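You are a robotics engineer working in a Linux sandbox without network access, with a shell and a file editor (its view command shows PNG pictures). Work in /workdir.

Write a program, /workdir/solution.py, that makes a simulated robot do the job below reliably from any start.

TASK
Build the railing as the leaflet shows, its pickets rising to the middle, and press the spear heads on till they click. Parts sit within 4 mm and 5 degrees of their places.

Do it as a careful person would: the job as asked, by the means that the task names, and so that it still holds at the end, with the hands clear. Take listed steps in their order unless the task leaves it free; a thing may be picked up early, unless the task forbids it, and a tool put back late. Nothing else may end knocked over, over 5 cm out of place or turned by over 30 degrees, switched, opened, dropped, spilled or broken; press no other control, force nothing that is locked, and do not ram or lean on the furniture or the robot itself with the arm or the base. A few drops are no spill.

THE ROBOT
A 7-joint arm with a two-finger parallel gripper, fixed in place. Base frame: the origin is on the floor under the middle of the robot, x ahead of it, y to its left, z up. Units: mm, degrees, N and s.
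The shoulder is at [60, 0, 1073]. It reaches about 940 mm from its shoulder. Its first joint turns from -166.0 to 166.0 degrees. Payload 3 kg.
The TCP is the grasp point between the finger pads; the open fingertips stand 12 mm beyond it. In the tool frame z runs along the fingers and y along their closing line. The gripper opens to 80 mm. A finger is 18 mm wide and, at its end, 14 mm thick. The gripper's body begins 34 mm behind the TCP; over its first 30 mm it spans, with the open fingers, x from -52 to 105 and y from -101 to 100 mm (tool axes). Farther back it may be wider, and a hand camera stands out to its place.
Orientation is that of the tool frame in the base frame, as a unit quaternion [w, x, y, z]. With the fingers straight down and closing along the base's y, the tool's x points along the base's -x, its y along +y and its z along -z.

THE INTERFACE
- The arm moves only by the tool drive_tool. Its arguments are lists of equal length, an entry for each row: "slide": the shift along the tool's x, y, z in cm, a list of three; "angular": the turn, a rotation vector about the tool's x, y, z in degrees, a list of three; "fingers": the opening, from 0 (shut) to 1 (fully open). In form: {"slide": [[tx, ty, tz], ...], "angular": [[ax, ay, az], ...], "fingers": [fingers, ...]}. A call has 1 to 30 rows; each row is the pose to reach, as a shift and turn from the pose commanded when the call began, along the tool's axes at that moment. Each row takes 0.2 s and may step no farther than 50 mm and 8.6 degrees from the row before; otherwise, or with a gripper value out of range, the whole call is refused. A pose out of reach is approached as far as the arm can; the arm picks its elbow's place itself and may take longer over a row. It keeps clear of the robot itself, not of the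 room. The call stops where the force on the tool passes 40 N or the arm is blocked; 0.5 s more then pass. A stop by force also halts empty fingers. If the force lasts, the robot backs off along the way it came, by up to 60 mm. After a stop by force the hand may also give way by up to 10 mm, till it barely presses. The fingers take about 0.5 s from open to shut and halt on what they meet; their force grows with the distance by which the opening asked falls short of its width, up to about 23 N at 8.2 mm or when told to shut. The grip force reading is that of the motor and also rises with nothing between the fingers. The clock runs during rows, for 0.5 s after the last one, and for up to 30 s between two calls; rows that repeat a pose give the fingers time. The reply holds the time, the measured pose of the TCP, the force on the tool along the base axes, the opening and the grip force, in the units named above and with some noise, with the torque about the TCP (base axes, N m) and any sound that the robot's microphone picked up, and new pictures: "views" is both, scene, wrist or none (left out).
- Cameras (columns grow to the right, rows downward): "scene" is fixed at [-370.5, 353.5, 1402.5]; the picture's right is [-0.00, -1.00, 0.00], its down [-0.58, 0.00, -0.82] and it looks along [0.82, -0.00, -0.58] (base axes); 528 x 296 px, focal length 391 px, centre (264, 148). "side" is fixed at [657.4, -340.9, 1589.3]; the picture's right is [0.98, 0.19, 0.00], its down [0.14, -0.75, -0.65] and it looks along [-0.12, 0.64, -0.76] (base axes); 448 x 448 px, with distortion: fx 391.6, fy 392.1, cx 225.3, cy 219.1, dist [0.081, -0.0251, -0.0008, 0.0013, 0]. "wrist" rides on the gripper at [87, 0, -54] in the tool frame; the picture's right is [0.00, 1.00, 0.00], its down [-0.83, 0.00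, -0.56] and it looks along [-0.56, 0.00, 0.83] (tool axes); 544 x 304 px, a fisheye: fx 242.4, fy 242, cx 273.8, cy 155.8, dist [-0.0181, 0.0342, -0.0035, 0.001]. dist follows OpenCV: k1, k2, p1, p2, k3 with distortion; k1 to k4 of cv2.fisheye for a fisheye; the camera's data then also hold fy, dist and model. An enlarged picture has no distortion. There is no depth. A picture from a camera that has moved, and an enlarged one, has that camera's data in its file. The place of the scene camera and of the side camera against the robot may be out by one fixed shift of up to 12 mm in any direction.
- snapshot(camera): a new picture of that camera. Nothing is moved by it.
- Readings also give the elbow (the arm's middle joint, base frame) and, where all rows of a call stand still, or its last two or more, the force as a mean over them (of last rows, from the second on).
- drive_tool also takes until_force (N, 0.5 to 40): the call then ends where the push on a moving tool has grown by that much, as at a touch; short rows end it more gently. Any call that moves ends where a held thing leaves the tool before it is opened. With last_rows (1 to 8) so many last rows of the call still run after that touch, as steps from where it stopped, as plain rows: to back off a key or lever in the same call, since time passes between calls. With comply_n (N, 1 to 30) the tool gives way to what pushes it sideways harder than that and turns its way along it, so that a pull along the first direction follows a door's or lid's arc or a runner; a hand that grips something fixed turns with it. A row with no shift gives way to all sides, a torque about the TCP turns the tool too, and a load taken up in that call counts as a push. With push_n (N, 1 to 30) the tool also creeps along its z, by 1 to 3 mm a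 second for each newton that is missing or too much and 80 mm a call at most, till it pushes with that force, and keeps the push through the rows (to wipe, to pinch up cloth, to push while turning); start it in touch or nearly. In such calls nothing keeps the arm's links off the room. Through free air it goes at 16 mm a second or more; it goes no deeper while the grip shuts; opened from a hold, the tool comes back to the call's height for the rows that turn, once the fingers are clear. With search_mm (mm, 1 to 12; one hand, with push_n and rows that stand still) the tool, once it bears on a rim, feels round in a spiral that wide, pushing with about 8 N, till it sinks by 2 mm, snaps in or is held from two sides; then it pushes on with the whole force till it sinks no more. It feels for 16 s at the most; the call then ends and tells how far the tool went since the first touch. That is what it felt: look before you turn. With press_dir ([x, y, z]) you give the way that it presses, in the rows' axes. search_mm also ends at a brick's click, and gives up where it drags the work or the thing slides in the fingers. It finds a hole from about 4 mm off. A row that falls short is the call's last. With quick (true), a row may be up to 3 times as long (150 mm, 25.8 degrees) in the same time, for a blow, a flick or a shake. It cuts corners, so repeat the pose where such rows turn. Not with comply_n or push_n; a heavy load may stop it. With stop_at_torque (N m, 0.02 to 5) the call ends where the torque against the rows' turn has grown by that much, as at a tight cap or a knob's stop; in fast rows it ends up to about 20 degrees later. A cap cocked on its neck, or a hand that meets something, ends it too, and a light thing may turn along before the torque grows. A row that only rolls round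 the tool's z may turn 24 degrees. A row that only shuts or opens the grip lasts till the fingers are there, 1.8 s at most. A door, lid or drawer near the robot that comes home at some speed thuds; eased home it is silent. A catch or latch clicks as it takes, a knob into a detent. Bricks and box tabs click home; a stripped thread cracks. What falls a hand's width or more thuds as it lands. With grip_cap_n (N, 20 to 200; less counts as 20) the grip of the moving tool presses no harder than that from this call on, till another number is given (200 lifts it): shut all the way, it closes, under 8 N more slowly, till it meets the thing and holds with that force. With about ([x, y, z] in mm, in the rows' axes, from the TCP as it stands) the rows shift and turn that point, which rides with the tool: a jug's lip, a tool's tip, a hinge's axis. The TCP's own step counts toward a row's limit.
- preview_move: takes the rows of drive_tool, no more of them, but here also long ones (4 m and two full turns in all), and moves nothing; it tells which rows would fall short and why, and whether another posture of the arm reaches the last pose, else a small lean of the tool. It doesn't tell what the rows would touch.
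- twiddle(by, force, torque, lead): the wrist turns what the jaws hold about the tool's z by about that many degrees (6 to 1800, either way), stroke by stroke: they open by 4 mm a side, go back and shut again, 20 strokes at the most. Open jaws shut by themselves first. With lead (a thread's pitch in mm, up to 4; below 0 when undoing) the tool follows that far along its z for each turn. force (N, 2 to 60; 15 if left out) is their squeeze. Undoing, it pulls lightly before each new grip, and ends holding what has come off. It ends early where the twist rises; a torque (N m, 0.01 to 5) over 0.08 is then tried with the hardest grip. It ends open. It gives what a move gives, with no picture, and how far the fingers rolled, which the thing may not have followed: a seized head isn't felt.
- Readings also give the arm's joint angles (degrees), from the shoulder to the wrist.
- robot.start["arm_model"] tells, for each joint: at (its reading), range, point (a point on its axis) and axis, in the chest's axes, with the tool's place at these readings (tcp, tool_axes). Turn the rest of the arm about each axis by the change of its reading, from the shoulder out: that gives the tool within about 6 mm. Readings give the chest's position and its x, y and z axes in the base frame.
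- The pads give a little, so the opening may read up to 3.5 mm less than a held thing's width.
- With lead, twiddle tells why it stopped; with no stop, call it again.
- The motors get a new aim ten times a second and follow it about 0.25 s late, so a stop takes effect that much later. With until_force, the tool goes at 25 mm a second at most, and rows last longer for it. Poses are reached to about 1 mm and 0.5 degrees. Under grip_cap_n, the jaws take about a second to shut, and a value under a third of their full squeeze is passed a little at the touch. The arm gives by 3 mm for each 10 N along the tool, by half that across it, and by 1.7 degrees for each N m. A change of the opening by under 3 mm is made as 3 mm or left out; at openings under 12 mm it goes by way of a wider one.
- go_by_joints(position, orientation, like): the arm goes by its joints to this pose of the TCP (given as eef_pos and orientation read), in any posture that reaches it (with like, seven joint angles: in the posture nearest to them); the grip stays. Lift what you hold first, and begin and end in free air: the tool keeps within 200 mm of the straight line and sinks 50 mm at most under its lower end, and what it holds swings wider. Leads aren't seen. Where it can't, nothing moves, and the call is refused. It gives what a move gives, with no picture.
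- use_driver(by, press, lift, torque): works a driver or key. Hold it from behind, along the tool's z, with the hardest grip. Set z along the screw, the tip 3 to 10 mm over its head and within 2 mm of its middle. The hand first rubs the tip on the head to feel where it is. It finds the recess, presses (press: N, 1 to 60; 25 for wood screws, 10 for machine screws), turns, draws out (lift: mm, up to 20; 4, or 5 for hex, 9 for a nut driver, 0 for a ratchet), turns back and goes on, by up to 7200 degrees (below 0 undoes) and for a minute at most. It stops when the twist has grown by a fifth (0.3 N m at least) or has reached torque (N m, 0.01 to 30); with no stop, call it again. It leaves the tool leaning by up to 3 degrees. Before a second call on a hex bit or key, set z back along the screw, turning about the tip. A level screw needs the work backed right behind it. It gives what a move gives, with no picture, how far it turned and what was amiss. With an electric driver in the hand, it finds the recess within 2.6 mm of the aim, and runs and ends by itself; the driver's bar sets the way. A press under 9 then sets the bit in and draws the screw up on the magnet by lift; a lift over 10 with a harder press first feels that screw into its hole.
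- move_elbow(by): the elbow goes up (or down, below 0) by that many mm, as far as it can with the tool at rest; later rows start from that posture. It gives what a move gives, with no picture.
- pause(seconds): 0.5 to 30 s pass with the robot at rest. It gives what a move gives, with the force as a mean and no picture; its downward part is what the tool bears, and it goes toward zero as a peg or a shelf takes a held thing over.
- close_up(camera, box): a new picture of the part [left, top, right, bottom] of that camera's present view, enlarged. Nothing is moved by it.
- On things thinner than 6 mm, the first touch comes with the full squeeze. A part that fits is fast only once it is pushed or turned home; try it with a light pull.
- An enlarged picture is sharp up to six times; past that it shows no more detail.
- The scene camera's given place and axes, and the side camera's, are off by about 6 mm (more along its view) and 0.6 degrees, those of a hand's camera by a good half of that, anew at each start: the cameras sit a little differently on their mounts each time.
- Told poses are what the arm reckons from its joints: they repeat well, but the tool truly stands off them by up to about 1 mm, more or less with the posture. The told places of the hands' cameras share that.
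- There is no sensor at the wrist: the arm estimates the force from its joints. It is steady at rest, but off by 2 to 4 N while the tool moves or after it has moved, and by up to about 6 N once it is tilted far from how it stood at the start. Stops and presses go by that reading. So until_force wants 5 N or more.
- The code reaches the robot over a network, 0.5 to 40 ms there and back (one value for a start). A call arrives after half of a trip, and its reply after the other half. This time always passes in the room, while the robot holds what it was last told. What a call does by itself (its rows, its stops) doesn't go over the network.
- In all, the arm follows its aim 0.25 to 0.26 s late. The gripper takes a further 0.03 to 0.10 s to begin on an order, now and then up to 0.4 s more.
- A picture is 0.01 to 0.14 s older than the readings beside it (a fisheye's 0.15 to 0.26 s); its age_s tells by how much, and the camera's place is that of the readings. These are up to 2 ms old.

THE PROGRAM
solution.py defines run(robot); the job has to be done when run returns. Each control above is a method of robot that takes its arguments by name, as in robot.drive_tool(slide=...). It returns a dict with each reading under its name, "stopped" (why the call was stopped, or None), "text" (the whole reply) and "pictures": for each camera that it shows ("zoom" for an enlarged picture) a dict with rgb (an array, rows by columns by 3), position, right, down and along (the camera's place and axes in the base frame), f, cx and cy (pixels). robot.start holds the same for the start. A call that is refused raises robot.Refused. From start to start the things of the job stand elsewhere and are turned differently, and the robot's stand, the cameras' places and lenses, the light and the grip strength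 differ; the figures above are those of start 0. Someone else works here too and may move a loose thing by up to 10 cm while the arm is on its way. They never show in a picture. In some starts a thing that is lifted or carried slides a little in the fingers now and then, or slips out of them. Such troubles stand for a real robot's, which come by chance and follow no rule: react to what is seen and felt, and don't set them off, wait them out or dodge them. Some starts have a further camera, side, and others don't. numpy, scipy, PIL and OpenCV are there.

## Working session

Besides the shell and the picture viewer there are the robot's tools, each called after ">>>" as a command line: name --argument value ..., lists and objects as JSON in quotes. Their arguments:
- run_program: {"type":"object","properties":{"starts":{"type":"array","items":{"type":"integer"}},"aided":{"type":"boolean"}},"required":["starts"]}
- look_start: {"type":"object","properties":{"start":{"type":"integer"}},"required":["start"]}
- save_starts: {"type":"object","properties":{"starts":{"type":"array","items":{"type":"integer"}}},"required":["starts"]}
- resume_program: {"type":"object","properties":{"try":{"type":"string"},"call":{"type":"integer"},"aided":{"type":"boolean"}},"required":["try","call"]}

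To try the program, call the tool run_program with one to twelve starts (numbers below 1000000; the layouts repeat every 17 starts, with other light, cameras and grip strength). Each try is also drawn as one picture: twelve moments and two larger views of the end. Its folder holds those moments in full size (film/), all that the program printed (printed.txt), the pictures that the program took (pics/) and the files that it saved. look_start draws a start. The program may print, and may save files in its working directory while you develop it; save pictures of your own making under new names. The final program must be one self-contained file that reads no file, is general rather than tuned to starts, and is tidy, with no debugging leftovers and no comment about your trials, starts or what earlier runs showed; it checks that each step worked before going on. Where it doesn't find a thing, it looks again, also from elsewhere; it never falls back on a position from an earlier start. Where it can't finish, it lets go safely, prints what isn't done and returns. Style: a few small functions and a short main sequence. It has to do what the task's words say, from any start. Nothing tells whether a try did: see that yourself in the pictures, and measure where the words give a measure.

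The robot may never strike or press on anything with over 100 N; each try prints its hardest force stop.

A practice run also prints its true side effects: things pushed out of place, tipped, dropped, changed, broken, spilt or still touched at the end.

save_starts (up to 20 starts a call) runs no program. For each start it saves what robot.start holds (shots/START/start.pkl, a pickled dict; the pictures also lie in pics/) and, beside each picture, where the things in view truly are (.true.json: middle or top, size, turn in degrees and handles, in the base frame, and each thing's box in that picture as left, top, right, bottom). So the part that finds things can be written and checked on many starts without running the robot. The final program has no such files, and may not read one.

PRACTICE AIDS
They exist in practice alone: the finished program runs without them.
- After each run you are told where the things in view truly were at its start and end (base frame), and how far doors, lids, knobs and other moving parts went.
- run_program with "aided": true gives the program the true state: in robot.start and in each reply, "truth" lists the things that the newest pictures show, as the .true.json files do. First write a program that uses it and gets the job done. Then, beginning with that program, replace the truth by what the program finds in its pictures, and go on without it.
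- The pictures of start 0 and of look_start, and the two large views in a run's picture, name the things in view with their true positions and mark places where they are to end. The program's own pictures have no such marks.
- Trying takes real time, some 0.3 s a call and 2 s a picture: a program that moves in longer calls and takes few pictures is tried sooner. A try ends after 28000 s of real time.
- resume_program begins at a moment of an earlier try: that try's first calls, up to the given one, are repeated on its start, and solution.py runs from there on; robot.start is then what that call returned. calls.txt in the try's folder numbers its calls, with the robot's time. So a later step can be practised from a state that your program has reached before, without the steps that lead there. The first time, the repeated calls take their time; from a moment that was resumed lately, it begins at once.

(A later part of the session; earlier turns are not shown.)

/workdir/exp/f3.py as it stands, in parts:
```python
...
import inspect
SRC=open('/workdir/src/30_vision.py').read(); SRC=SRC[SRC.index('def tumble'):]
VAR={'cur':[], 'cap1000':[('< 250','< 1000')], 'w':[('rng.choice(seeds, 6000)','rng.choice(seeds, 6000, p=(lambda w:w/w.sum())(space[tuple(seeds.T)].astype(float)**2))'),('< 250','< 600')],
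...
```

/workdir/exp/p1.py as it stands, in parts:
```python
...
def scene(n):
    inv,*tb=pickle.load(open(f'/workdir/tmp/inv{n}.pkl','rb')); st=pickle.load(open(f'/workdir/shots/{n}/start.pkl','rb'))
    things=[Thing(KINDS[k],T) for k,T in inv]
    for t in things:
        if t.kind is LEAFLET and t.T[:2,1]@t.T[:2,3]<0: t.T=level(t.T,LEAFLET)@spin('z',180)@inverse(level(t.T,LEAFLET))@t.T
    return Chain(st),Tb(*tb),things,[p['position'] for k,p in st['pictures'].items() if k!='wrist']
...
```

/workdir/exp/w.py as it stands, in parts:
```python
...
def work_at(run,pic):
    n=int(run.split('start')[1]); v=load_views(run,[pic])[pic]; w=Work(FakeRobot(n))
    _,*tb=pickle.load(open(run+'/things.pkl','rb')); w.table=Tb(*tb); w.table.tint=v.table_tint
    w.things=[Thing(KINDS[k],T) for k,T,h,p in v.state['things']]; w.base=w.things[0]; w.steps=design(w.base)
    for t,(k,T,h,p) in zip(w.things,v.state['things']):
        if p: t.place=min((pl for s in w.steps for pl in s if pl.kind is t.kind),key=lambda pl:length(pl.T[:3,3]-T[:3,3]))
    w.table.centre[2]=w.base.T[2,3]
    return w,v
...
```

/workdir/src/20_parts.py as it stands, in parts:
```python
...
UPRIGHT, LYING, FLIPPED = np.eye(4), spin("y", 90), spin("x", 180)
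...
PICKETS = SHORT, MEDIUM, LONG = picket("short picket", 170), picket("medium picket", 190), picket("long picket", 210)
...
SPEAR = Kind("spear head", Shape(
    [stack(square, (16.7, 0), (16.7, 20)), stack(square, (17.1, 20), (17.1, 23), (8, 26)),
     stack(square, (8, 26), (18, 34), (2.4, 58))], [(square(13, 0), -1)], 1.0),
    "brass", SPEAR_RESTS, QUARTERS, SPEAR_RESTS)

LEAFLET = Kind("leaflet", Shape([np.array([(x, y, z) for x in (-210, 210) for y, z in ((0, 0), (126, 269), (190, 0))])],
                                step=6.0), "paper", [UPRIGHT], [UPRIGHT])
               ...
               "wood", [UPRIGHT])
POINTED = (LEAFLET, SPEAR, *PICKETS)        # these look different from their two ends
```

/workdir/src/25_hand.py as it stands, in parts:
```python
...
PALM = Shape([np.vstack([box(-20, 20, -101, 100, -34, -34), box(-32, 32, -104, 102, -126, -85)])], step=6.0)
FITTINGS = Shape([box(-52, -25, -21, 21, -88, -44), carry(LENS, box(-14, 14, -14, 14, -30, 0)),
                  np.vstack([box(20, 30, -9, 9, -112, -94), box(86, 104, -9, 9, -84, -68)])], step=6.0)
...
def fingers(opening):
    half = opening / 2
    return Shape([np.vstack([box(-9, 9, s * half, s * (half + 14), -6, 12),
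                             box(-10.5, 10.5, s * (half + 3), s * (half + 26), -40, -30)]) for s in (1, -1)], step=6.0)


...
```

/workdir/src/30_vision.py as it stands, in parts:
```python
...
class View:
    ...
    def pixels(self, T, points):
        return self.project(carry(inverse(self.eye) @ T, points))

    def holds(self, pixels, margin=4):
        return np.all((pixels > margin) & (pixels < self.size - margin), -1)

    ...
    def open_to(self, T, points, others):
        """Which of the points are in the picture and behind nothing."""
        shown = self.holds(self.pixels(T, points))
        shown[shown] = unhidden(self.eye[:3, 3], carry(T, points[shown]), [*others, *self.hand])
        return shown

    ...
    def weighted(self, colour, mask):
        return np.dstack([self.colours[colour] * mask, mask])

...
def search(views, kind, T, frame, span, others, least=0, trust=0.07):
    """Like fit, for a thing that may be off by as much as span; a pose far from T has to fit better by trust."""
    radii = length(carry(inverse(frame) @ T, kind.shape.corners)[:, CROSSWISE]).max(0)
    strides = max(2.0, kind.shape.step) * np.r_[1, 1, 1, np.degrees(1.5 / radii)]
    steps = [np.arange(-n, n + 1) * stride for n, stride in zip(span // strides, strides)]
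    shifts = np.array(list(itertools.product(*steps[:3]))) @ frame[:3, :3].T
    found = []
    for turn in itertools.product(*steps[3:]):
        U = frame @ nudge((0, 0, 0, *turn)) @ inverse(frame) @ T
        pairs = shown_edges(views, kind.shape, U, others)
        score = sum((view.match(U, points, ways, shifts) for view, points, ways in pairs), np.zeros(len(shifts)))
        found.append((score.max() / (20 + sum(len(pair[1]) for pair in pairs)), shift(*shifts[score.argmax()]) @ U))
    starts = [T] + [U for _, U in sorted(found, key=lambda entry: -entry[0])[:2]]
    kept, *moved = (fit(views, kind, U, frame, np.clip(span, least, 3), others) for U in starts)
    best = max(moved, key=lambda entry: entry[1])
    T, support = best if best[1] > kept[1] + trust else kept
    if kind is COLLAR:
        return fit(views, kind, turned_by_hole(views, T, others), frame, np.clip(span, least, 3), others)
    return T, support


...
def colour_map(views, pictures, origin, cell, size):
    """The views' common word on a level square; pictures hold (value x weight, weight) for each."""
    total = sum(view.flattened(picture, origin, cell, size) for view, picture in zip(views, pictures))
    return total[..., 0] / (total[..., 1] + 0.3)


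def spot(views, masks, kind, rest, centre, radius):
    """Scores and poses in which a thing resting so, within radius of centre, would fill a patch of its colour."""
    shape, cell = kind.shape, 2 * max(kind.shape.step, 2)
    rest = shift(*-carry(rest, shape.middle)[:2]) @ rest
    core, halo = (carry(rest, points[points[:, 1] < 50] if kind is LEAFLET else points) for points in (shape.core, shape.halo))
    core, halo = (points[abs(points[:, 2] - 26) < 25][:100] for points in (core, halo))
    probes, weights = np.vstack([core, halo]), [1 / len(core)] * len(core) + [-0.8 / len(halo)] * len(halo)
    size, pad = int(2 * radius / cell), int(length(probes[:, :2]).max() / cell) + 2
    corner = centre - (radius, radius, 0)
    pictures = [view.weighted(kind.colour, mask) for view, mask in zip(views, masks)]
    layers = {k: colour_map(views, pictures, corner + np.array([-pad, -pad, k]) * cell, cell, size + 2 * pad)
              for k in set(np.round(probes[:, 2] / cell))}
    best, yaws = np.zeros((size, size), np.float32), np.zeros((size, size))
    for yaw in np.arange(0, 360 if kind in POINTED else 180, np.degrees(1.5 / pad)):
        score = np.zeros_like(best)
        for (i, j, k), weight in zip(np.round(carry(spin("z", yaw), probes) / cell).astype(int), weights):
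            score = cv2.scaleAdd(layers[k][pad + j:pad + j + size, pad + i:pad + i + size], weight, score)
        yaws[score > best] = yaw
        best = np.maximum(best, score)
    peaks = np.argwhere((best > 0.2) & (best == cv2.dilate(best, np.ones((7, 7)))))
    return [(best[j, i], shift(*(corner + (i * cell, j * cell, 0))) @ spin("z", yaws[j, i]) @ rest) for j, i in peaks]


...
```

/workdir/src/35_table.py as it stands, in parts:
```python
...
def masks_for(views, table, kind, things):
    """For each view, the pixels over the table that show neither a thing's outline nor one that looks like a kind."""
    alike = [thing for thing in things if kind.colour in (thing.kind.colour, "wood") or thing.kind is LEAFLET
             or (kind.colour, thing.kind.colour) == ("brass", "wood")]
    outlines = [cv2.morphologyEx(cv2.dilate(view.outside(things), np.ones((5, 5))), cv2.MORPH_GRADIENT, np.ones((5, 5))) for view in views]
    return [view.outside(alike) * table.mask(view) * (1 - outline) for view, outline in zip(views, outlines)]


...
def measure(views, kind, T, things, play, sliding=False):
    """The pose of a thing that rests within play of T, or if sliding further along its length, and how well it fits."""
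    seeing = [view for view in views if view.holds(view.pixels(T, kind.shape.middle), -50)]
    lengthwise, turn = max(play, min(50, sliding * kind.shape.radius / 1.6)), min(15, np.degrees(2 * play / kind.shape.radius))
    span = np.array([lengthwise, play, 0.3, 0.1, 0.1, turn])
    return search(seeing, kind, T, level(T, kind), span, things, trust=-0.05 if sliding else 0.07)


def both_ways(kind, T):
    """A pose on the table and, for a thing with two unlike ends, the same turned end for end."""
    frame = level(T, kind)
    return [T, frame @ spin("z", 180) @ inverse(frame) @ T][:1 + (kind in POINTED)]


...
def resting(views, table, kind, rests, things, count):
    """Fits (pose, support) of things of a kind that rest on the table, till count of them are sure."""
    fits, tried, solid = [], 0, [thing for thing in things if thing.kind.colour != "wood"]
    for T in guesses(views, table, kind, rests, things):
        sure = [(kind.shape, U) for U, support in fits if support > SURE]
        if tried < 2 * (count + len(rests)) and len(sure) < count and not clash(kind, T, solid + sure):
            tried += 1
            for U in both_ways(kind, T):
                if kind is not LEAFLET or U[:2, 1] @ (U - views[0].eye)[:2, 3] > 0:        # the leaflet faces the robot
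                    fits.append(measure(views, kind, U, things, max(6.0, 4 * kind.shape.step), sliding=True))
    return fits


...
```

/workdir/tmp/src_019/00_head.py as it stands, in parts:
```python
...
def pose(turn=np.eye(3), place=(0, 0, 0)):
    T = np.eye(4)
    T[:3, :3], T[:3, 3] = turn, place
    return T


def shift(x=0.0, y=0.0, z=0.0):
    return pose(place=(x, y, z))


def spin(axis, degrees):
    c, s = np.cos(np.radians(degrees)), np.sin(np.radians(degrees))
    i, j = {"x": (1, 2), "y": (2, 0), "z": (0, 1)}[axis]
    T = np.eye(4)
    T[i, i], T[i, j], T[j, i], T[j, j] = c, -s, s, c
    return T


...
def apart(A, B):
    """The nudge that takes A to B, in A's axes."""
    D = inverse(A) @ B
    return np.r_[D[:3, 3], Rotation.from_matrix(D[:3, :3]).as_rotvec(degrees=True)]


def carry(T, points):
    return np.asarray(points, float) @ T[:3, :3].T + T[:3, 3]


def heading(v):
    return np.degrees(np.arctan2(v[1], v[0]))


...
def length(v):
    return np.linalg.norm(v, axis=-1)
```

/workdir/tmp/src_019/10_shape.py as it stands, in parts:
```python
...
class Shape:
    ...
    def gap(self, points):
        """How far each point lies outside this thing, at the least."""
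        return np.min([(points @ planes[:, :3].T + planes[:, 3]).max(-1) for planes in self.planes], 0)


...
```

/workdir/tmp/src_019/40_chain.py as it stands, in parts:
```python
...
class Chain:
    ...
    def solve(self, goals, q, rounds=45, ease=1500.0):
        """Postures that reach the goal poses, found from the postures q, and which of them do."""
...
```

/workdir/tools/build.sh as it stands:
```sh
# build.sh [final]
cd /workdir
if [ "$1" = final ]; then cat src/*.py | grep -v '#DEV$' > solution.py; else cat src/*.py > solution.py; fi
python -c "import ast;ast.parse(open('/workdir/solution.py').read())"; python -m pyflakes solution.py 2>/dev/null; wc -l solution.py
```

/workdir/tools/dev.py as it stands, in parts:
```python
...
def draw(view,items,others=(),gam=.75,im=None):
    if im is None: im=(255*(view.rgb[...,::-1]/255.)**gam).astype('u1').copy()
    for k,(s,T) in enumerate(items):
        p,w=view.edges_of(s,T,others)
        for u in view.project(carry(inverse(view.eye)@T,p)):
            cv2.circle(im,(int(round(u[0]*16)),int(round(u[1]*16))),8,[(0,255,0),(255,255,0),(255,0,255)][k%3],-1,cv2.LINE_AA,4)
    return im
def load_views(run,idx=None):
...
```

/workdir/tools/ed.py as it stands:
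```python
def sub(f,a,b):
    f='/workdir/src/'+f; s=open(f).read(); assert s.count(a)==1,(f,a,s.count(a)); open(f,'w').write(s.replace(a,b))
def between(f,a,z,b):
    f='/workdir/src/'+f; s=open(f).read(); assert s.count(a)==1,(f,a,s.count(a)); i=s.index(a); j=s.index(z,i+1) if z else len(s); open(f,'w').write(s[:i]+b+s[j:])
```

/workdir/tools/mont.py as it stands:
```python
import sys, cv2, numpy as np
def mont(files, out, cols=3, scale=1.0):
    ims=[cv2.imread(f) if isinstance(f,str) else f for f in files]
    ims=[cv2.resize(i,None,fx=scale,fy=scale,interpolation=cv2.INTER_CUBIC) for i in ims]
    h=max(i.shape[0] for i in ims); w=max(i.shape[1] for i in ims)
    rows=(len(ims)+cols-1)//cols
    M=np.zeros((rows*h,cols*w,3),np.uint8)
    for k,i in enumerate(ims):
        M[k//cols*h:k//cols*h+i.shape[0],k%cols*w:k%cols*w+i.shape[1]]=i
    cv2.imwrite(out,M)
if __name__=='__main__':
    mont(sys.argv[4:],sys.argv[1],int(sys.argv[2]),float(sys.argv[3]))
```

View /workdir/tmp/a.png

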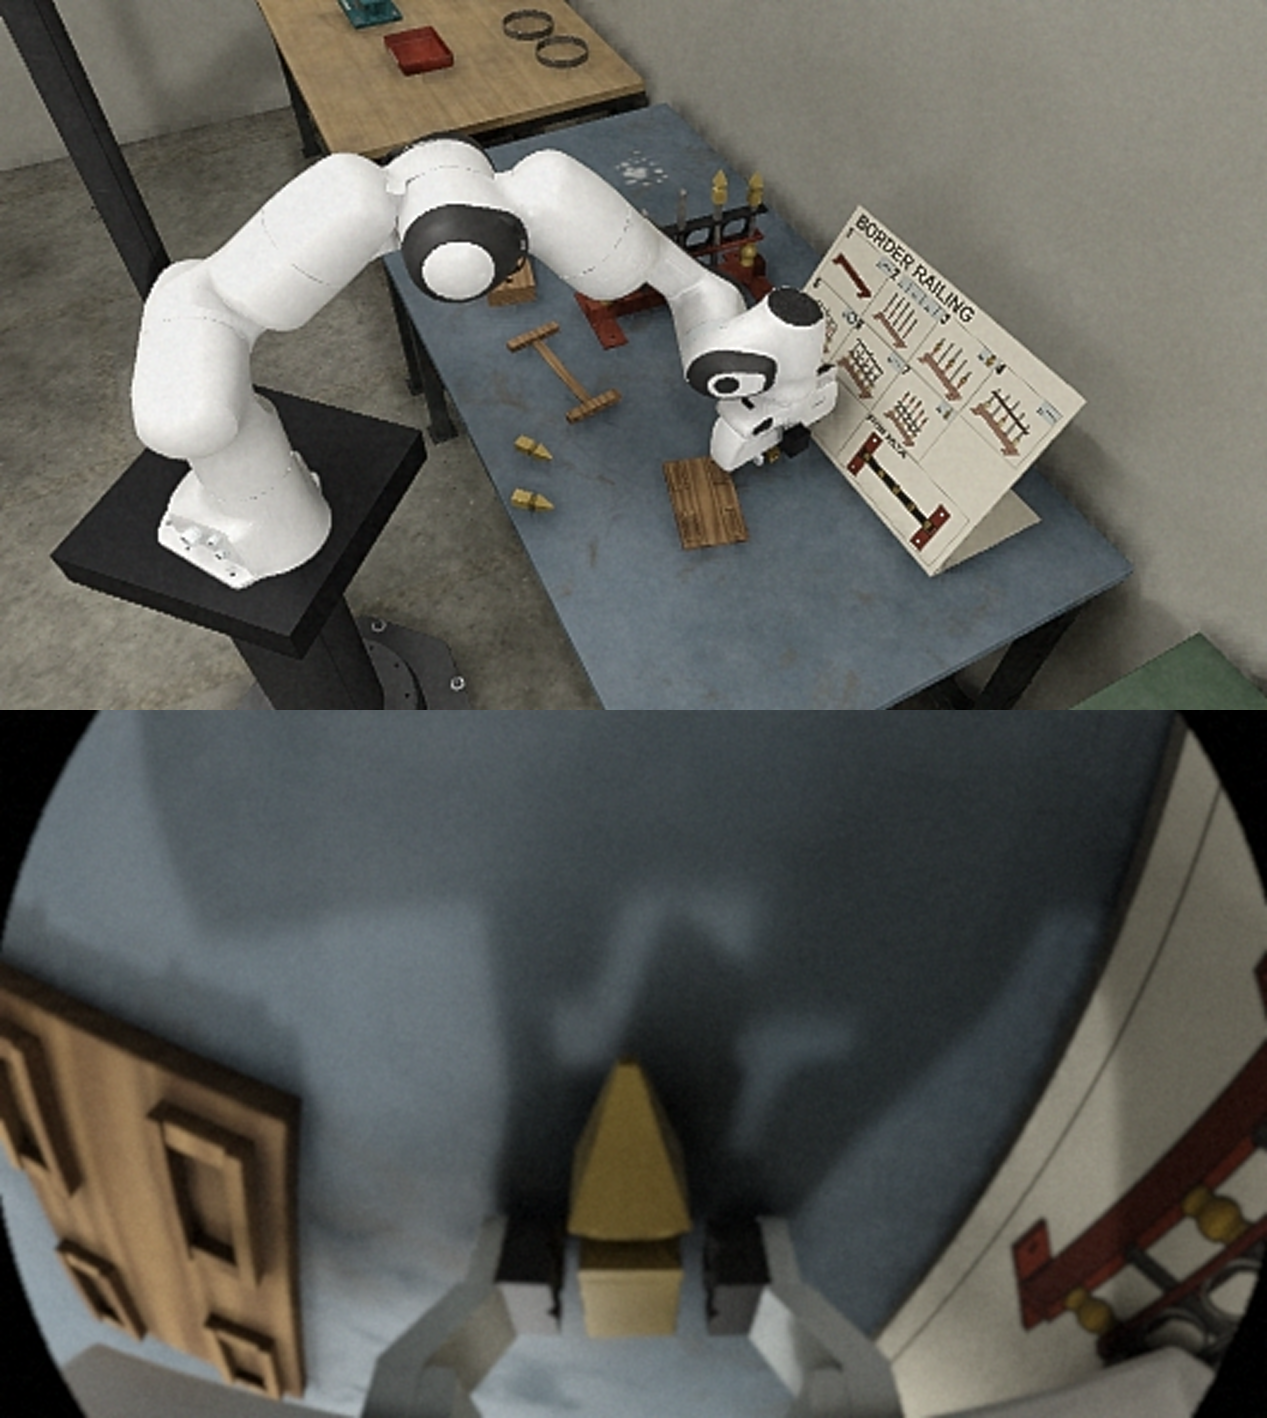

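```bash
cd /workdir; bash tools/build.sh; cat tools/dev.py; cat exp/w.py; python - <<'EOF'
import pickle
for n in (34,48):
    import glob,json
    for f in glob.glob(f'/workdir/shots/{n%17}/pics/*scene.true.json')[:1]:
        t=json.load(open(f)); t=t if isinstance(t,list) else t.get('things',t)
        print([ (x['name']) for x in t])
EOF
```

```text
1724 solution.py
import glob,pickle,sys
sys.path.insert(0,'/workdir/tools')
from mont import mont
for _f in sorted(glob.glob('/workdir/src/*.py')): exec(compile(open(_f).read(),_f,'exec'))
np.set_printoptions(precision=2,suppress=True,linewidth=200)
def draw(view,items,others=(),gam=.75,im=None):
    if im is None: im=(255*(view.rgb[...,::-1]/255.)**gam).astype('u1').copy()
    for k,(s,T) in enumerate(items):
        p,w=view.edges_of(s,T,others)
        for u in view.project(carry(inverse(view.eye)@T,p)):
            cv2.circle(im,(int(round(u[0]*16)),int(round(u[1]*16))),8,[(0,255,0),(255,255,0),(255,0,255)][k%3],-1,cv2.LINE_AA,4)
    return im
def load_views(run,idx=None):
    out=[];f=open(run+'/pics.pkl','rb')
    while True:
        try: p,op,lens,tint,clock=pickle.load(f)
        except EOFError: break
        if idx is None or len(out) in idx:
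            p['rgb']=cv2.imdecode(p['rgb'],1); v=View(p,op,lens,tint); v.clock=clock; v.state=p.get('state')
        else: v=None
        out.append(v)
    return out
KINDS={k.name:k for k in [BASE,*STOCK]}
exec(open('/workdir/tools/dev.py').read())
import time
def log(*a): pass
class Tb(Table):
    def __init__(s,T,half,centre): s.T,s.half,s.centre=T,half,centre
class FakeRobot:
    def __init__(s,n): s.start=pickle.load(open(f'/workdir/shots/{n%17}/start.pkl','rb'))
def work_at(run,pic):
    n=int(run.split('start')[1]); v=load_views(run,[pic])[pic]; w=Work(FakeRobot(n))
    _,*tb=pickle.load(open(run+'/things.pkl','rb')); w.table=Tb(*tb); w.table.tint=v.table_tint
    w.things=[Thing(KINDS[k],T) for k,T,h,p in v.state['things']]; w.base=w.things[0]; w.steps=design(w.base)
    for t,(k,T,h,p) in zip(w.things,v.state['things']):
        if p: t.place=min((pl for s in w.steps for pl in s if pl.kind is t.kind),key=lambda pl:length(pl.T[:3,3]-T[:3,3]))
    w.table.centre[2]=w.base.T[2,3]
    return w,v
def desc(l):
    tool=l.place.T@l.hold
    return f"g{GRIPS[l.place.kind].index(l.grip)} t{np.degrees(np.arccos(-tool[2,2]))*(-1 if tool[2,0]>0 else 1):.0f} c{l.cost:.1f}"
def plan_view(w,extra=(),name='a'):
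    im=np.full((900,900,3),255,'u1'); P=lambda p:(450-(np.atleast_2d(p)[:,1::-1]-w.table.centre[1::-1])*0.75).round().astype(np.int32)
    cv2.polylines(im,[P(carry(w.table.T,square(2,0)*(*w.table.half,0)))],True,(0,0,0))
    for col,ts in (((0,0,200),w.things),((0,160,0),extra)):
      for s,T in ts:
        for so in s.solids: cv2.polylines(im,[cv2.convexHull(P(carry(T,so)))],True,col)
    cv2.circle(im,tuple(P(w.arm.chain.shoulder)[0].tolist()),8,(255,0,0))
    for p in w.poles: cv2.circle(im,tuple(P(np.array(p))[0].tolist()),8,(0,0,0))
    cv2.imwrite(f'/workdir/tmp/{name}.png',im)
['bottom rail', 'short picket', 'medium picket', 'long picket', 'medium picket', 'short picket', 'cast collar', 'cast collar', 'cast collar', 'channel rail', 'flat rail', 'iron ring', 'iron ring', 'iron ring', 'iron ring', 'spear head']
['bottom rail', 'short picket', 'medium picket', 'long picket', 'medium picket', 'short picket', 'cast collar', 'cast collar', 'cast collar', 'channel rail', 'flat rail', 'iron ring', 'iron ring', 'iron ring', 'iron ring', 'spear head']
```

```bash
cd /workdir; rm -f tmp/a.png; export OMP_NUM_THREADS=1; cat > exp/l1.py <<'EOF'
exec(open('/workdir/exp/w.py').read())
run='runs/020_start82'
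w,v=work_at(run,92)
L=[t for t in w.things if t.kind is LEAFLET][0]
print(L.T)
tool=pose(v.tool[:3,:3],(658,336,756))
for s in (PALM,FITTINGS,fingers(28)):
    print(L.kind.shape.gap(carry(inverse(L.T)@tool,s.skin)).min(), s.gap(carry(inverse(tool)@L.T,L.kind.shape.skin)).min())
print(len(L.kind.shape.skin))
vs=load_views(run,range(9)); ims=[]
for i in range(9):
    im=draw(vs[i],[(LEAFLET.shape,L.T)],gam=.8); ims.append(cv2.resize(im,(480,480),interpolation=cv2.INTER_AREA))
mont(ims,'/workdir/tmp/a.png',3)
EOF
python exp/l1.py
```

```text
[[  0.73   0.69  -0.   752.36]
 [ -0.69   0.73  -0.   356.62]
 [  0.     0.     1.   739.55]
 [  0.     0.     0.     1.  ]]
1.5083970933169644 14.946972170941393
73.63490943574305 55.25554640608195
48.03598258245995 46.427296501520885
815
```

View /workdir/tmp/a.png

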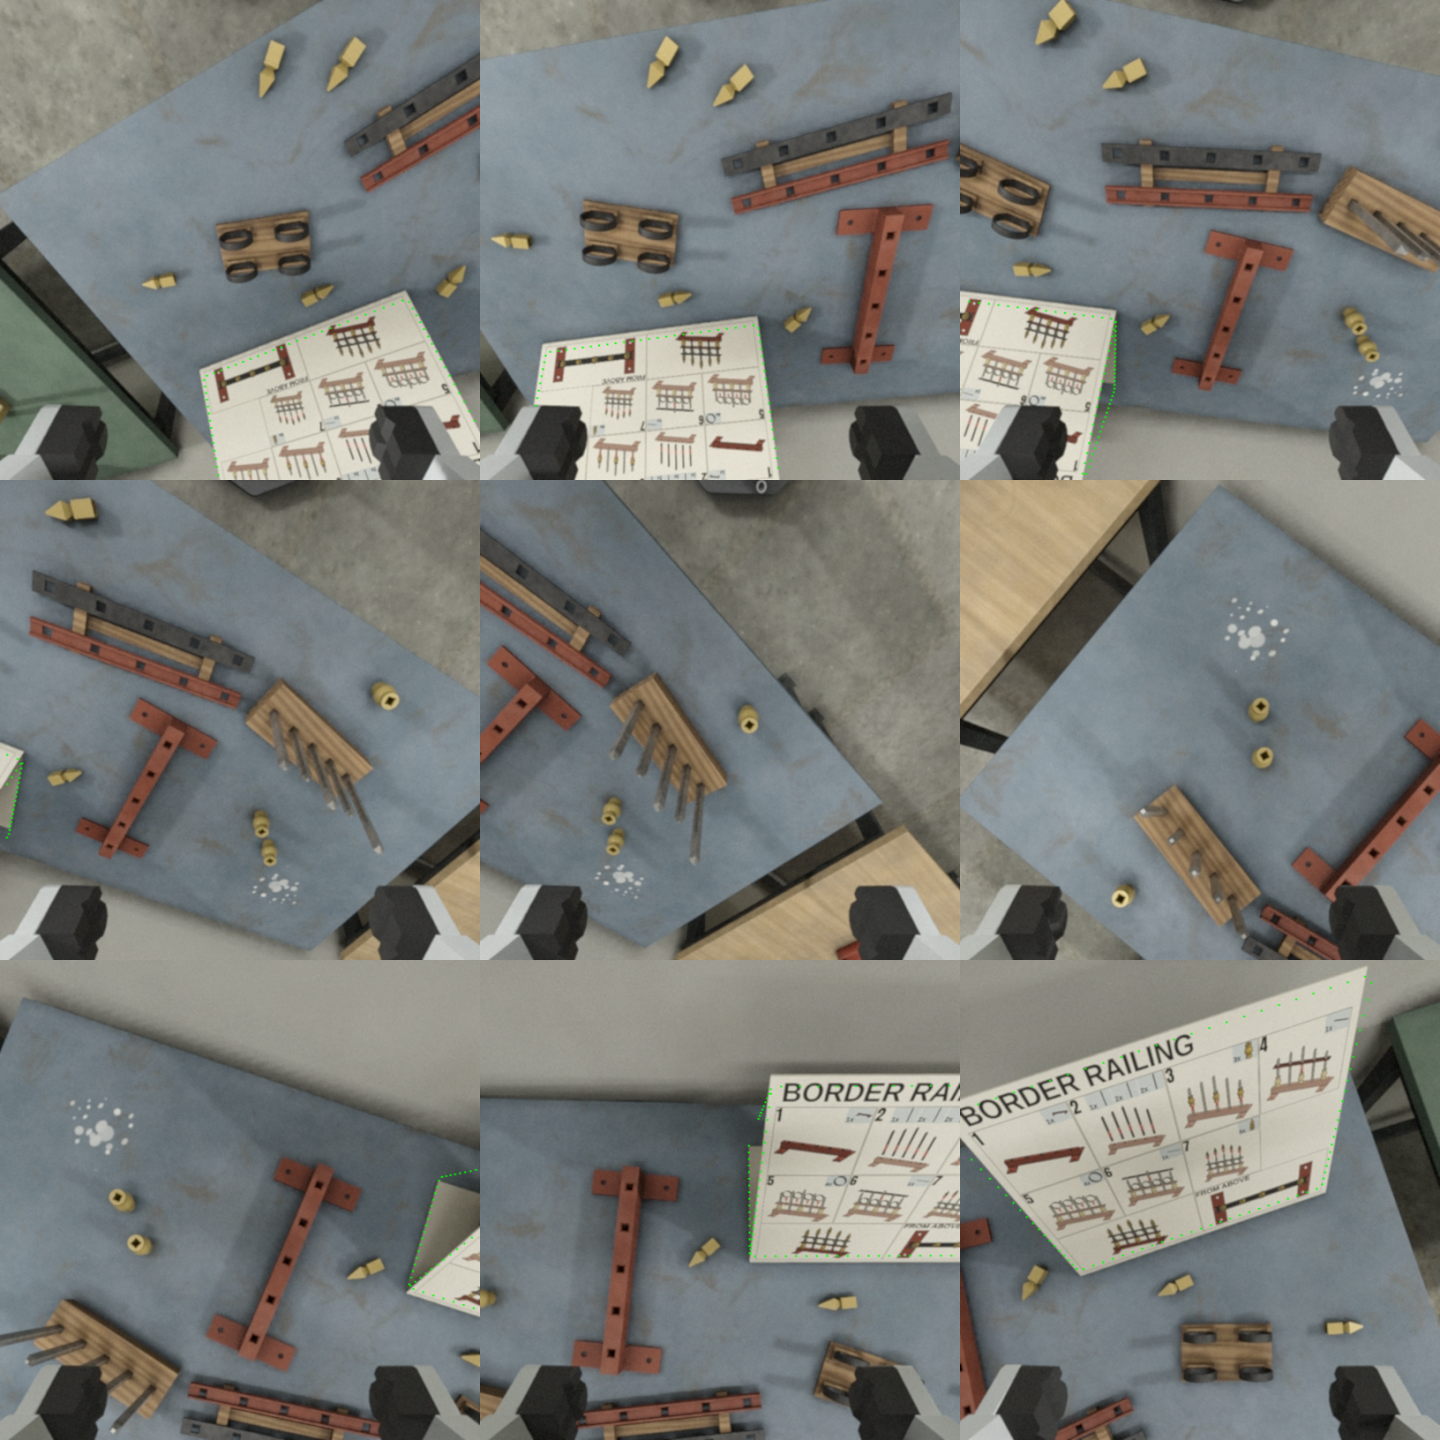

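```bash
cd /workdir; export OMP_NUM_THREADS=1; cat > exp/l2.py <<'EOF'
exec(open('/workdir/exp/w.py').read())
run='runs/020_start82'
w,v=work_at(run,92)
L=[t for t in w.things if t.kind is LEAFLET][0]
vs=load_views(run,range(9))
def ray(i,u):
    v=vs[i]; u=np.array(u)*v.size[0]/480; d=v.eye[:3,:3]@np.r_[(u-v.centre)/v.f,1]; return v.eye[:3,3],d/length(d)
def tri(obs):
    A=np.zeros((3,3));b=np.zeros(3)
    for i,u in obs:
        o,d=ray(i,u); P=np.eye(3)-np.outer(d,d); A+=P;b+=P@o
    return carry(inverse(L.T),np.linalg.solve(A,b))
print(tri([(0,(201,369)),(1,(63,344)),(8,(366,232))]))
print(tri([(0,(406,292)),(1,(277,317)),(2,(156,311)),(6,(407,332)),(7,(269,302)),(8,(121,315))]))
for i,u,x in ((7,(291,114),-210),(8,(407,8),210)):
    o,d=ray(i,u); o=carry(inverse(L.T),o); d=L.T[:3,:3].T@d
    print(o,d,[ (o+d*(xx-o[0])/d[0]).round() for xx in (x,x*1.02)], [(o+d*(z-o[2])/d[2]).round() for z in (269,275,280)])
EOF
python exp/l2.py
```

```text
[217.27  -8.32 -15.4 ]
[-209.91   -9.51   -6.68]
[-255.61  -59.23  580.23] [ 0.12  0.53 -0.84] [array([-210.,  138.,  267.]), array([-214.,  120.,  296.])] [array([-210.,  137.,  269.]), array([-211.,  134.,  275.]), array([-212.,  130.,  280.])]
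[-36.04 -96.56 579.09] [ 0.53  0.5  -0.68] [array([210., 136., 264.]), array([214., 140., 259.])] [array([206., 133., 269.]), array([202., 128., 275.]), array([198., 125., 280.])]
```

```bash
cd /workdir; export OMP_NUM_THREADS=1; cat > exp/l3.py <<'EOF'
exec(open('/workdir/exp/w.py').read())
from scipy.optimize import minimize
def edges(p):
    x,y,yaw,tilt,W,H=p
    F=shift(x,y,0)@spin('z',yaw)@spin('x',90-tilt)
    t=np.linspace(.03,.97,60)[:,None]
    c=np.array([(-W/2,0,0),(W/2,0,0),(W/2,H,0),(-W/2,H,0)]); out=np.array([(0,-1,0),(1,0,0),(0,1,0),(-1,0,0)])
    P=np.vstack([c[i]+(c[(i+1)%4]-c[i])*t for i in range(4)]); O=out.repeat(60,0)
    return F,P,O
for run in sys.argv[1:]:
    vs=load_views(run,range(12)); st=vs[11].state['things']; L=[T for k,T,h,p in st if k=='leaflet'][0]; vs=vs[:9]
    light=[cv2.GaussianBlur(v.lab[...,0],(0,0),.8) for v in vs]
    F,P,O=edges((0,0,0,27,420,297)); ok=[v.open_to(L@F,P,[]) & v.holds(v.pixels(L@F,P),25) for v in vs]
    def score(p,d):
        F,P,O=edges(p); s=0
        for v,l,m in zip(vs,light,ok):
            if m.any():
                g=lambda k: cv2.remap(l,np.float32(v.pixels(L@F,P[m]+k*O[m]))[None],None,cv2.INTER_LINEAR,borderMode=cv2.BORDER_REPLICATE)[0]
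                s+=np.tanh((g(-d)-g(d))/20).sum()+np.tanh((g(-d/2)-g(d/2))/20).sum()
        return -s/2/sum(m.sum() for m in ok)
    best=None
    for y0,t0 in ((0,25),(-10,28),(10,25),(-10,22)):
        p=np.array([0,y0,0,t0,420,297.])
        for d in (10,5,2.5):
            r=minimize(score,p,args=(d,),method='Nelder-Mead',options=dict(initial_simplex=np.vstack([p,p+np.diag([d,d,d/5,d/4,d,d])]),maxfev=400)); p=r.x
        if best is None or r.fun<best.fun: best=r
    print(run,best.x,round(best.fun,2),flush=True)
EOF
python exp/l3.py runs/020_start{82,89,90,91,97,78,79,81} runs/019_start{55,56,57,62}
```

```text
runs/020_start82 [  1.32 -10.04  -0.17  30.02 423.6  302.06] -0.66
runs/020_start89 [  6.23  -1.66   0.01  30.73 424.21 304.19] -0.56
runs/020_start90 [-13.31  -4.51   0.04  29.26 421.71 308.56] -0.5
runs/020_start91 [  6.08   1.27   0.15  26.11 425.98 293.69] -0.49
runs/020_start97 [  0.85   0.65  -0.98  28.78 421.94 307.4 ] -0.74
runs/020_start78 [ -8.45 -10.95  -1.84  27.19 423.86 309.47] -0.68
runs/020_start79 [-16.66  -2.95   0.12  28.58 421.86 320.23] -0.87
runs/020_start81 [  3.24  -3.6    0.12  29.99 423.13 300.  ] -0.64
runs/019_start55 [  1.27  -1.35   0.06  28.28 421.91 308.65] -0.79
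runs/019_start56 [-14.82   2.31   0.38  30.62 422.55 308.31] -0.62
runs/019_start57 [ -3.98  -4.45   0.87  28.84 420.89 304.32] -0.6
runs/019_start62 [  2.13  -3.91   0.19  26.8  422.64 256.59] -0.5
```

```bash
cd /workdir; export OMP_NUM_THREADS=1; cat > exp/l4.py <<'EOF'
exec(open('/workdir/exp/w.py').read())
ref={82:(1.3,-10,-.17),89:(6.2,-1.7,0),90:(-13.3,-4.5,0),91:(6,1.3,.15),97:(.85,.65,-1),78:(-8.5,-11,-1.84),79:(-16.7,-3,.12),81:(3.2,-3.6,.12),55:(1.3,-1.35,0),56:(-14.8,2.3,.38),57:(-4,-4.5,.87),62:(2.1,-3.9,.2)}
for run in sys.argv[1:]:
    w,v=work_at(run,11); L=[t for t in w.things if t.kind is LEAFLET][0]; vs=load_views(run,range(9))[:9]
    for v in vs: v.eye=v.tool@inverse(w_v.tool)@w_v.eye if 0 else v.eye
    last=load_views(run,[11])[11]; lens=inverse(last.tool)@last.eye
    for v in vs: v.eye=v.tool@lens; v.table_tint=last.table_tint
    x,y,a=ref[int(run.split('start')[1])]; R=L.T@shift(x,y)@spin('z',a)
    f=resting(vs,w.table,LEAFLET,LEAFLET.rests,[w.base],1)
    T,s=max(f,key=lambda e:e[1]); print(run,round(s,2),apart(L.T,T)[[0,1,5]],'ref',(x,y,a),flush=True)
EOF
python - <<'EOF'
exec(open('/workdir/tools/ed.py').read())
sub('20_parts.py',"for x in (-210, 210) for y, z in ((0, 0), (126, 269), (190, 0))","for x in (-211, 211) for y, z in ((0, 0), (150, 263), (198, 0))")
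EOF
python exp/l4.py runs/020_start{82,89,90,91,97,78,79,81} runs/019_start{55,56,57,62}
```

```text
runs/020_start82 0.33 [14.19 -5.34 -2.77] ref (1.3, -10, -0.17)
runs/020_start89 0.65 [-0.05 -2.52 -0.36] ref (6.2, -1.7, 0)
runs/020_start90 0.82 [-16.55   0.05   0.1 ] ref (-13.3, -4.5, 0)
runs/020_start91 0.74 [ 0.85 -8.58 -0.16] ref (6, 1.3, 0.15)
runs/020_start97 0.82 [-0.3   1.03 -1.3 ] ref (0.85, 0.65, -1)
runs/020_start78 0.5 [14.77 -9.81 -2.24] ref (-8.5, -11, -1.84)
runs/020_start79 0.63 [-4.72 -1.83 -0.79] ref (-16.7, -3, 0.12)
runs/020_start81 0.7 [ 1.29 -0.87 -0.17] ref (3.2, -3.6, 0.12)
runs/019_start55 0.68 [ 0.68 -3.31  0.07] ref (1.3, -1.35, 0)
runs/019_start56 0.87 [-14.88  -1.47   0.54] ref (-14.8, 2.3, 0.38)
runs/019_start57 0.67 [ 1.3  -4.94  0.58] ref (-4, -4.5, 0.87)
runs/019_start62 0.7 [ 1.51 -0.18  0.06] ref (2.1, -3.9, 0.2)
```

```bash
cd /workdir; export OMP_NUM_THREADS=1; python - <<'EOF'
exec(open('/workdir/tools/ed.py').read())
sub('30_vision.py',"strides = max(2.0, kind.shape.step) * np.r_","strides = np.clip(kind.shape.step, 2, 3) * np.r_")
EOF
time python exp/l4.py runs/020_start{82,89,90,91,97,78,79,81} runs/019_start{55,56,57,62}
```

```text
runs/020_start82 0.31 [25.25 -3.63  4.08] ref (1.3, -10, -0.17)
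runs/020_start89 0.67 [ 1.18 -0.78  0.15] ref (6.2, -1.7, 0)
runs/020_start90 0.87 [-16.68  -2.83   0.26] ref (-13.3, -4.5, 0)
runs/020_start91 0.74 [ 0.85 -8.58 -0.16] ref (6, 1.3, 0.15)
runs/020_start97 0.81 [-0.07  1.33 -1.2 ] ref (0.85, 0.65, -1)
runs/020_start78 0.58 [101.17 -13.29  -2.17] ref (-8.5, -11, -1.84)
runs/020_start79 0.47 [-4.69 -2.47 -2.03] ref (-16.7, -3, 0.12)
runs/020_start81 0.72 [ 1.66 -0.39 -0.14] ref (3.2, -3.6, 0.12)
runs/019_start55 0.78 [ 0.75 -0.92 -0.22] ref (1.3, -1.35, 0)
runs/019_start56 0.85 [-14.83  -1.47   0.55] ref (-14.8, 2.3, 0.38)
runs/019_start57 0.67 [ 1.3  -4.88  0.56] ref (-4, -4.5, 0.87)
runs/019_start62 0.7 [ 1.51 -0.18  0.06] ref (2.1, -3.9, 0.2)
real	0m59.900s
user	0m58.891s
sys	0m0.883s
```

```bash
cd /workdir; export OMP_NUM_THREADS=1; cat > exp/l5.py <<'EOF'
exec(open('/workdir/exp/w.py').read())
ref={82:(1.3,-10,-.17),89:(6.2,-1.7,0),90:(-13.3,-4.5,0),91:(6,1.3,.15),97:(.85,.65,-1),78:(-8.5,-11,-1.84),79:(-16.7,-3,.12),81:(3.2,-3.6,.12),55:(1.3,-1.35,0),56:(-14.8,2.3,.38),57:(-4,-4.5,.87),62:(2.1,-3.9,.2)}
ims=[]
for run in sys.argv[1:]:
    w,v=work_at(run,11); L=[t for t in w.things if t.kind is LEAFLET][0]; vs=load_views(run,range(9))[:9]
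    last=load_views(run,[11])[11]; lens=inverse(last.tool)@last.eye
    for v in vs: v.eye=v.tool@lens; v.table_tint=last.table_tint
    x,y,a=ref[int(run.split('start')[1])]; R=L.T@shift(x,y)@spin('z',a)
    masks=masks_for(vs,w.table,LEAFLET,[w.base])
    sp=sorted(spot(vs,masks,LEAFLET,UPRIGHT,w.table.centre,650),key=lambda e:-e[0])
    print(run,[(round(float(s),2),apart(R,T)[[0,1,5]].round()) for s,T in sp[:5]], 'at ref',measure(vs,LEAFLET,R,[w.base],3)[1])
    pics=[v.weighted('paper',m) for v,m in zip(vs,masks)]
    for z in (10,40):
        im=colour_map(vs,pics,R[:3,3]-(400,400,-z),2,400); im=cv2.cvtColor(np.uint8(np.clip(im,0,1)*255),cv2.COLOR_GRAY2BGR)
        cv2.polylines(im,[((carry(R,[(-211,0,0),(211,0,0),(211,198,0),(-211,198,0)])-R[:3,3])[:,:2]/2+200).astype(np.int32)],True,(0,255,0)); ims.append(im)
mont(ims,'/workdir/tmp/a.png',4)
EOF
rm -f tmp/a.png; python exp/l5.py runs/020_start{82,78,79,90}
```

```text
runs/020_start82 [(0.62, array([ 71., 226., 178.]))] at ref 0.7009744
runs/020_start78 [(0.58, array([ 73., 223., 179.])), (0.44, array([232.,  16.,  74.])), (0.28, array([-225.,   18.,  -91.])), (0.22, array([  6.,  38., 176.]))] at ref 0.6878741
runs/020_start79 [(0.72, array([ 67., 220., 179.])), (0.49, array([232.,  10.,  72.])), (0.38, array([-214.,   24.,  -99.])), (0.31, array([  7.,  38., 175.]))] at ref 0.83901286
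runs/020_start90 [(0.72, array([  20.,  203., -175.])), (0.34, array([-218.,   13., -100.]))] at ref 0.8571638
```

View /workdir/tmp/a.png

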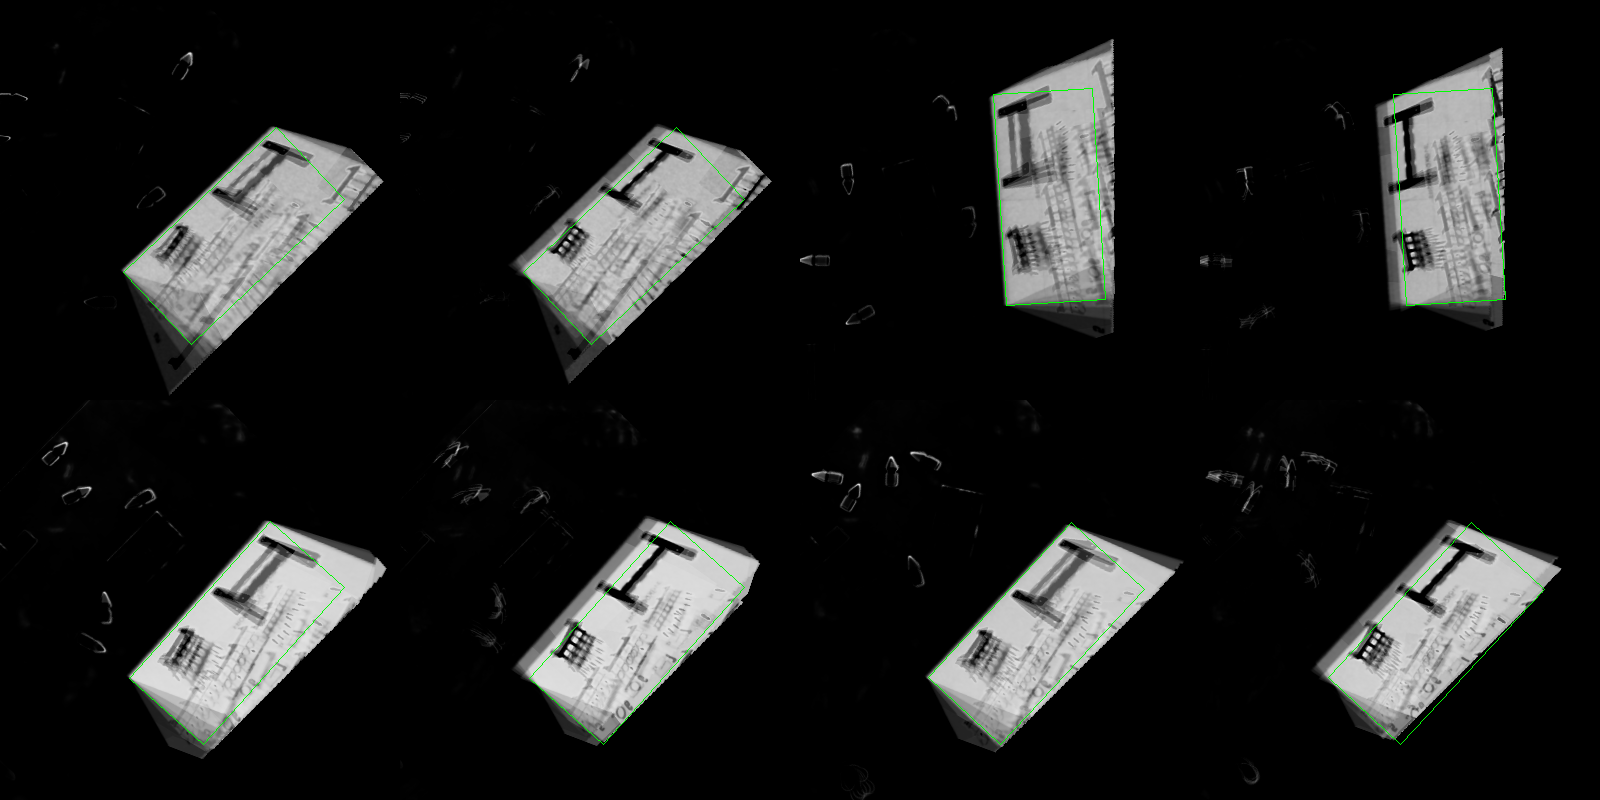

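```bash
cd /workdir; export OMP_NUM_THREADS=1; grep -n "POINTED\|LEAFLET" src/*.py | cut -c1-170; python - <<'EOF'
exec(open('/workdir/tools/ed.py').read())
sub('20_parts.py',"POINTED = (LEAFLET, SPEAR, *PICKETS)","POINTED = (SPEAR, *PICKETS)")
sub('30_vision.py',"""    for yaw in np.arange(0, 360 if kind in POINTED else 180, np.degrees(1.5 / pad)):
""","""    first, arc = (heading(centre) - 160, 140) if kind is LEAFLET else (0, 360 if kind in POINTED else 180)        # it faces the robot
    for yaw in first + np.arange(0, arc, np.degrees(1.5 / pad)):
""")
sub('35_table.py',"""            for U in both_ways(kind, T):
                if kind is not LEAFLET or U[:2, 1] @ (U - views[0].eye)[:2, 3] > 0:        # the leaflet faces the robot
                    fits.append(measure(views, kind, U, things, max(6.0, 4 * kind.shape.step), sliding=True))
""","""            fits += [measure(views, kind, U, things, max(6.0, 4 * kind.shape.step), sliding=True) for U in both_ways(kind, T)]
""")
EOF
python exp/l5.py runs/020_start{82,78,79,90};  time python exp/l4.py runs/020_start{82,89,90,91,97,78,79,81} runs/019_start{55,56,57,62}
```

```text
src/20_parts.py:64:LEAFLET = Kind("leaflet", Shape([np.array([(x, y, z) for x in (-211, 211) for y, z in ((0, 0), (150, 263), (198, 0))])],
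src/20_parts.py:72:POINTED = (LEAFLET, SPEAR, *PICKETS)        # these look different from their two ends
src/30_vision.py:269:    core, halo = (carry(rest, points[points[:, 1] < 50] if kind is LEAFLET else points) for points in (shape.core, shape.halo))
src/30_vision.py:278:    for yaw in np.arange(0, 360 if kind in POINTED else 180, np.degrees(1.5 / pad)):
src/35_table.py:4:STOCK = {LEAFLET: 1, STAND: 1, SHORT: 2, MEDIUM: 2, LONG: 1, CHANNEL: 1, FLAT: 1, RING: 4, CRADLES: 1, TRESTLE: 1,
src/35_table.py:90:    alike = [thing for thing in things if kind.colour in (thing.kind.colour, "wood") or thing.kind is LEAFLET
src/35_table.py:114:    return [T, frame @ spin("z", 180) @ inverse(frame) @ T][:1 + (kind in POINTED)]
src/35_table.py:129:                if kind is not LEAFLET or U[:2, 1] @ (U - views[0].eye)[:2, 3] > 0:        # the leaflet faces the robot
src/35_table.py:141:    for frame in [max(frames, key=lambda frame: frame[2, 2])] if long[0] else frames[::12][:1 + (kind in POINTED)]:
src/45_plan.py:8:        clouds = [(carry(T, shape.skin), 10 * (shape is LEAFLET.shape)) for shape, T in things]
runs/020_start82 [(0.51, array([  6., -13.,  -0.])), (0.41, array([234.,  29.,  68.])), (0.39, array([252.,  80.,  68.])), (0.38, array([-142.,   82.,  -42.])), (0.36, array([282., 161.,  72.]))] at ref 0.7009744
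runs/020_start78 [(0.44, array([ 30., -14.,   2.])), (0.44, array([240.,  48.,  71.])), (0.42, array([179.,  70.,  47.]))] at ref 0.6878741
runs/020_start79 [(0.58, array([ 25., -23.,   0.])), (0.55, array([78., 26., 17.])), (0.48, array([229.,  22.,  69.])), (0.44, array([273., 143.,  69.]))] at ref 0.83901286
runs/020_start90 [(0.55, array([ 18., -20.,  -2.])), (0.52, array([73., 38., 22.])), (0.38, array([269., 139.,  67.]))] at ref 0.8571638
runs/020_start82 0.7 [  0.79 -12.82  -0.22] ref (1.3, -10, -0.17)
runs/020_start89 0.65 [ 0.   -2.33 -0.33] ref (6.2, -1.7, 0)
runs/020_start90 0.87 [-16.67  -2.82   0.26] ref (-13.3, -4.5, 0)
runs/020_start91 0.73 [ 0.85 -8.88 -0.13] ref (6, 1.3, 0.15)
runs/020_start97 0.8 [-0.18  1.18 -1.25] ref (0.85, 0.65, -1)
runs/020_start78 0.68 [-8.97 -8.97 -2.25] ref (-8.5, -11, -1.84)
runs/020_start79 0.64 [-16.29  -4.1    0.03] ref (-16.7, -3, 0.12)
runs/020_start81 0.75 [ 1.27 -1.93  0.05] ref (3.2, -3.6, 0.12)
runs/019_start55 0.78 [ 1.2  -0.36 -0.05] ref (1.3, -1.35, 0)
runs/019_start56 0.59 [-15.13  -5.99   0.76] ref (-14.8, 2.3, 0.38)
runs/019_start57 0.66 [ 1.27 -4.86  0.56] ref (-4, -4.5, 0.87)
runs/019_start62 0.67 [ 0.78 -2.28 -0.57] ref (2.1, -3.9, 0.2)
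real	0m51.987s
user	0m51.294s
sys	0m0.850s
```

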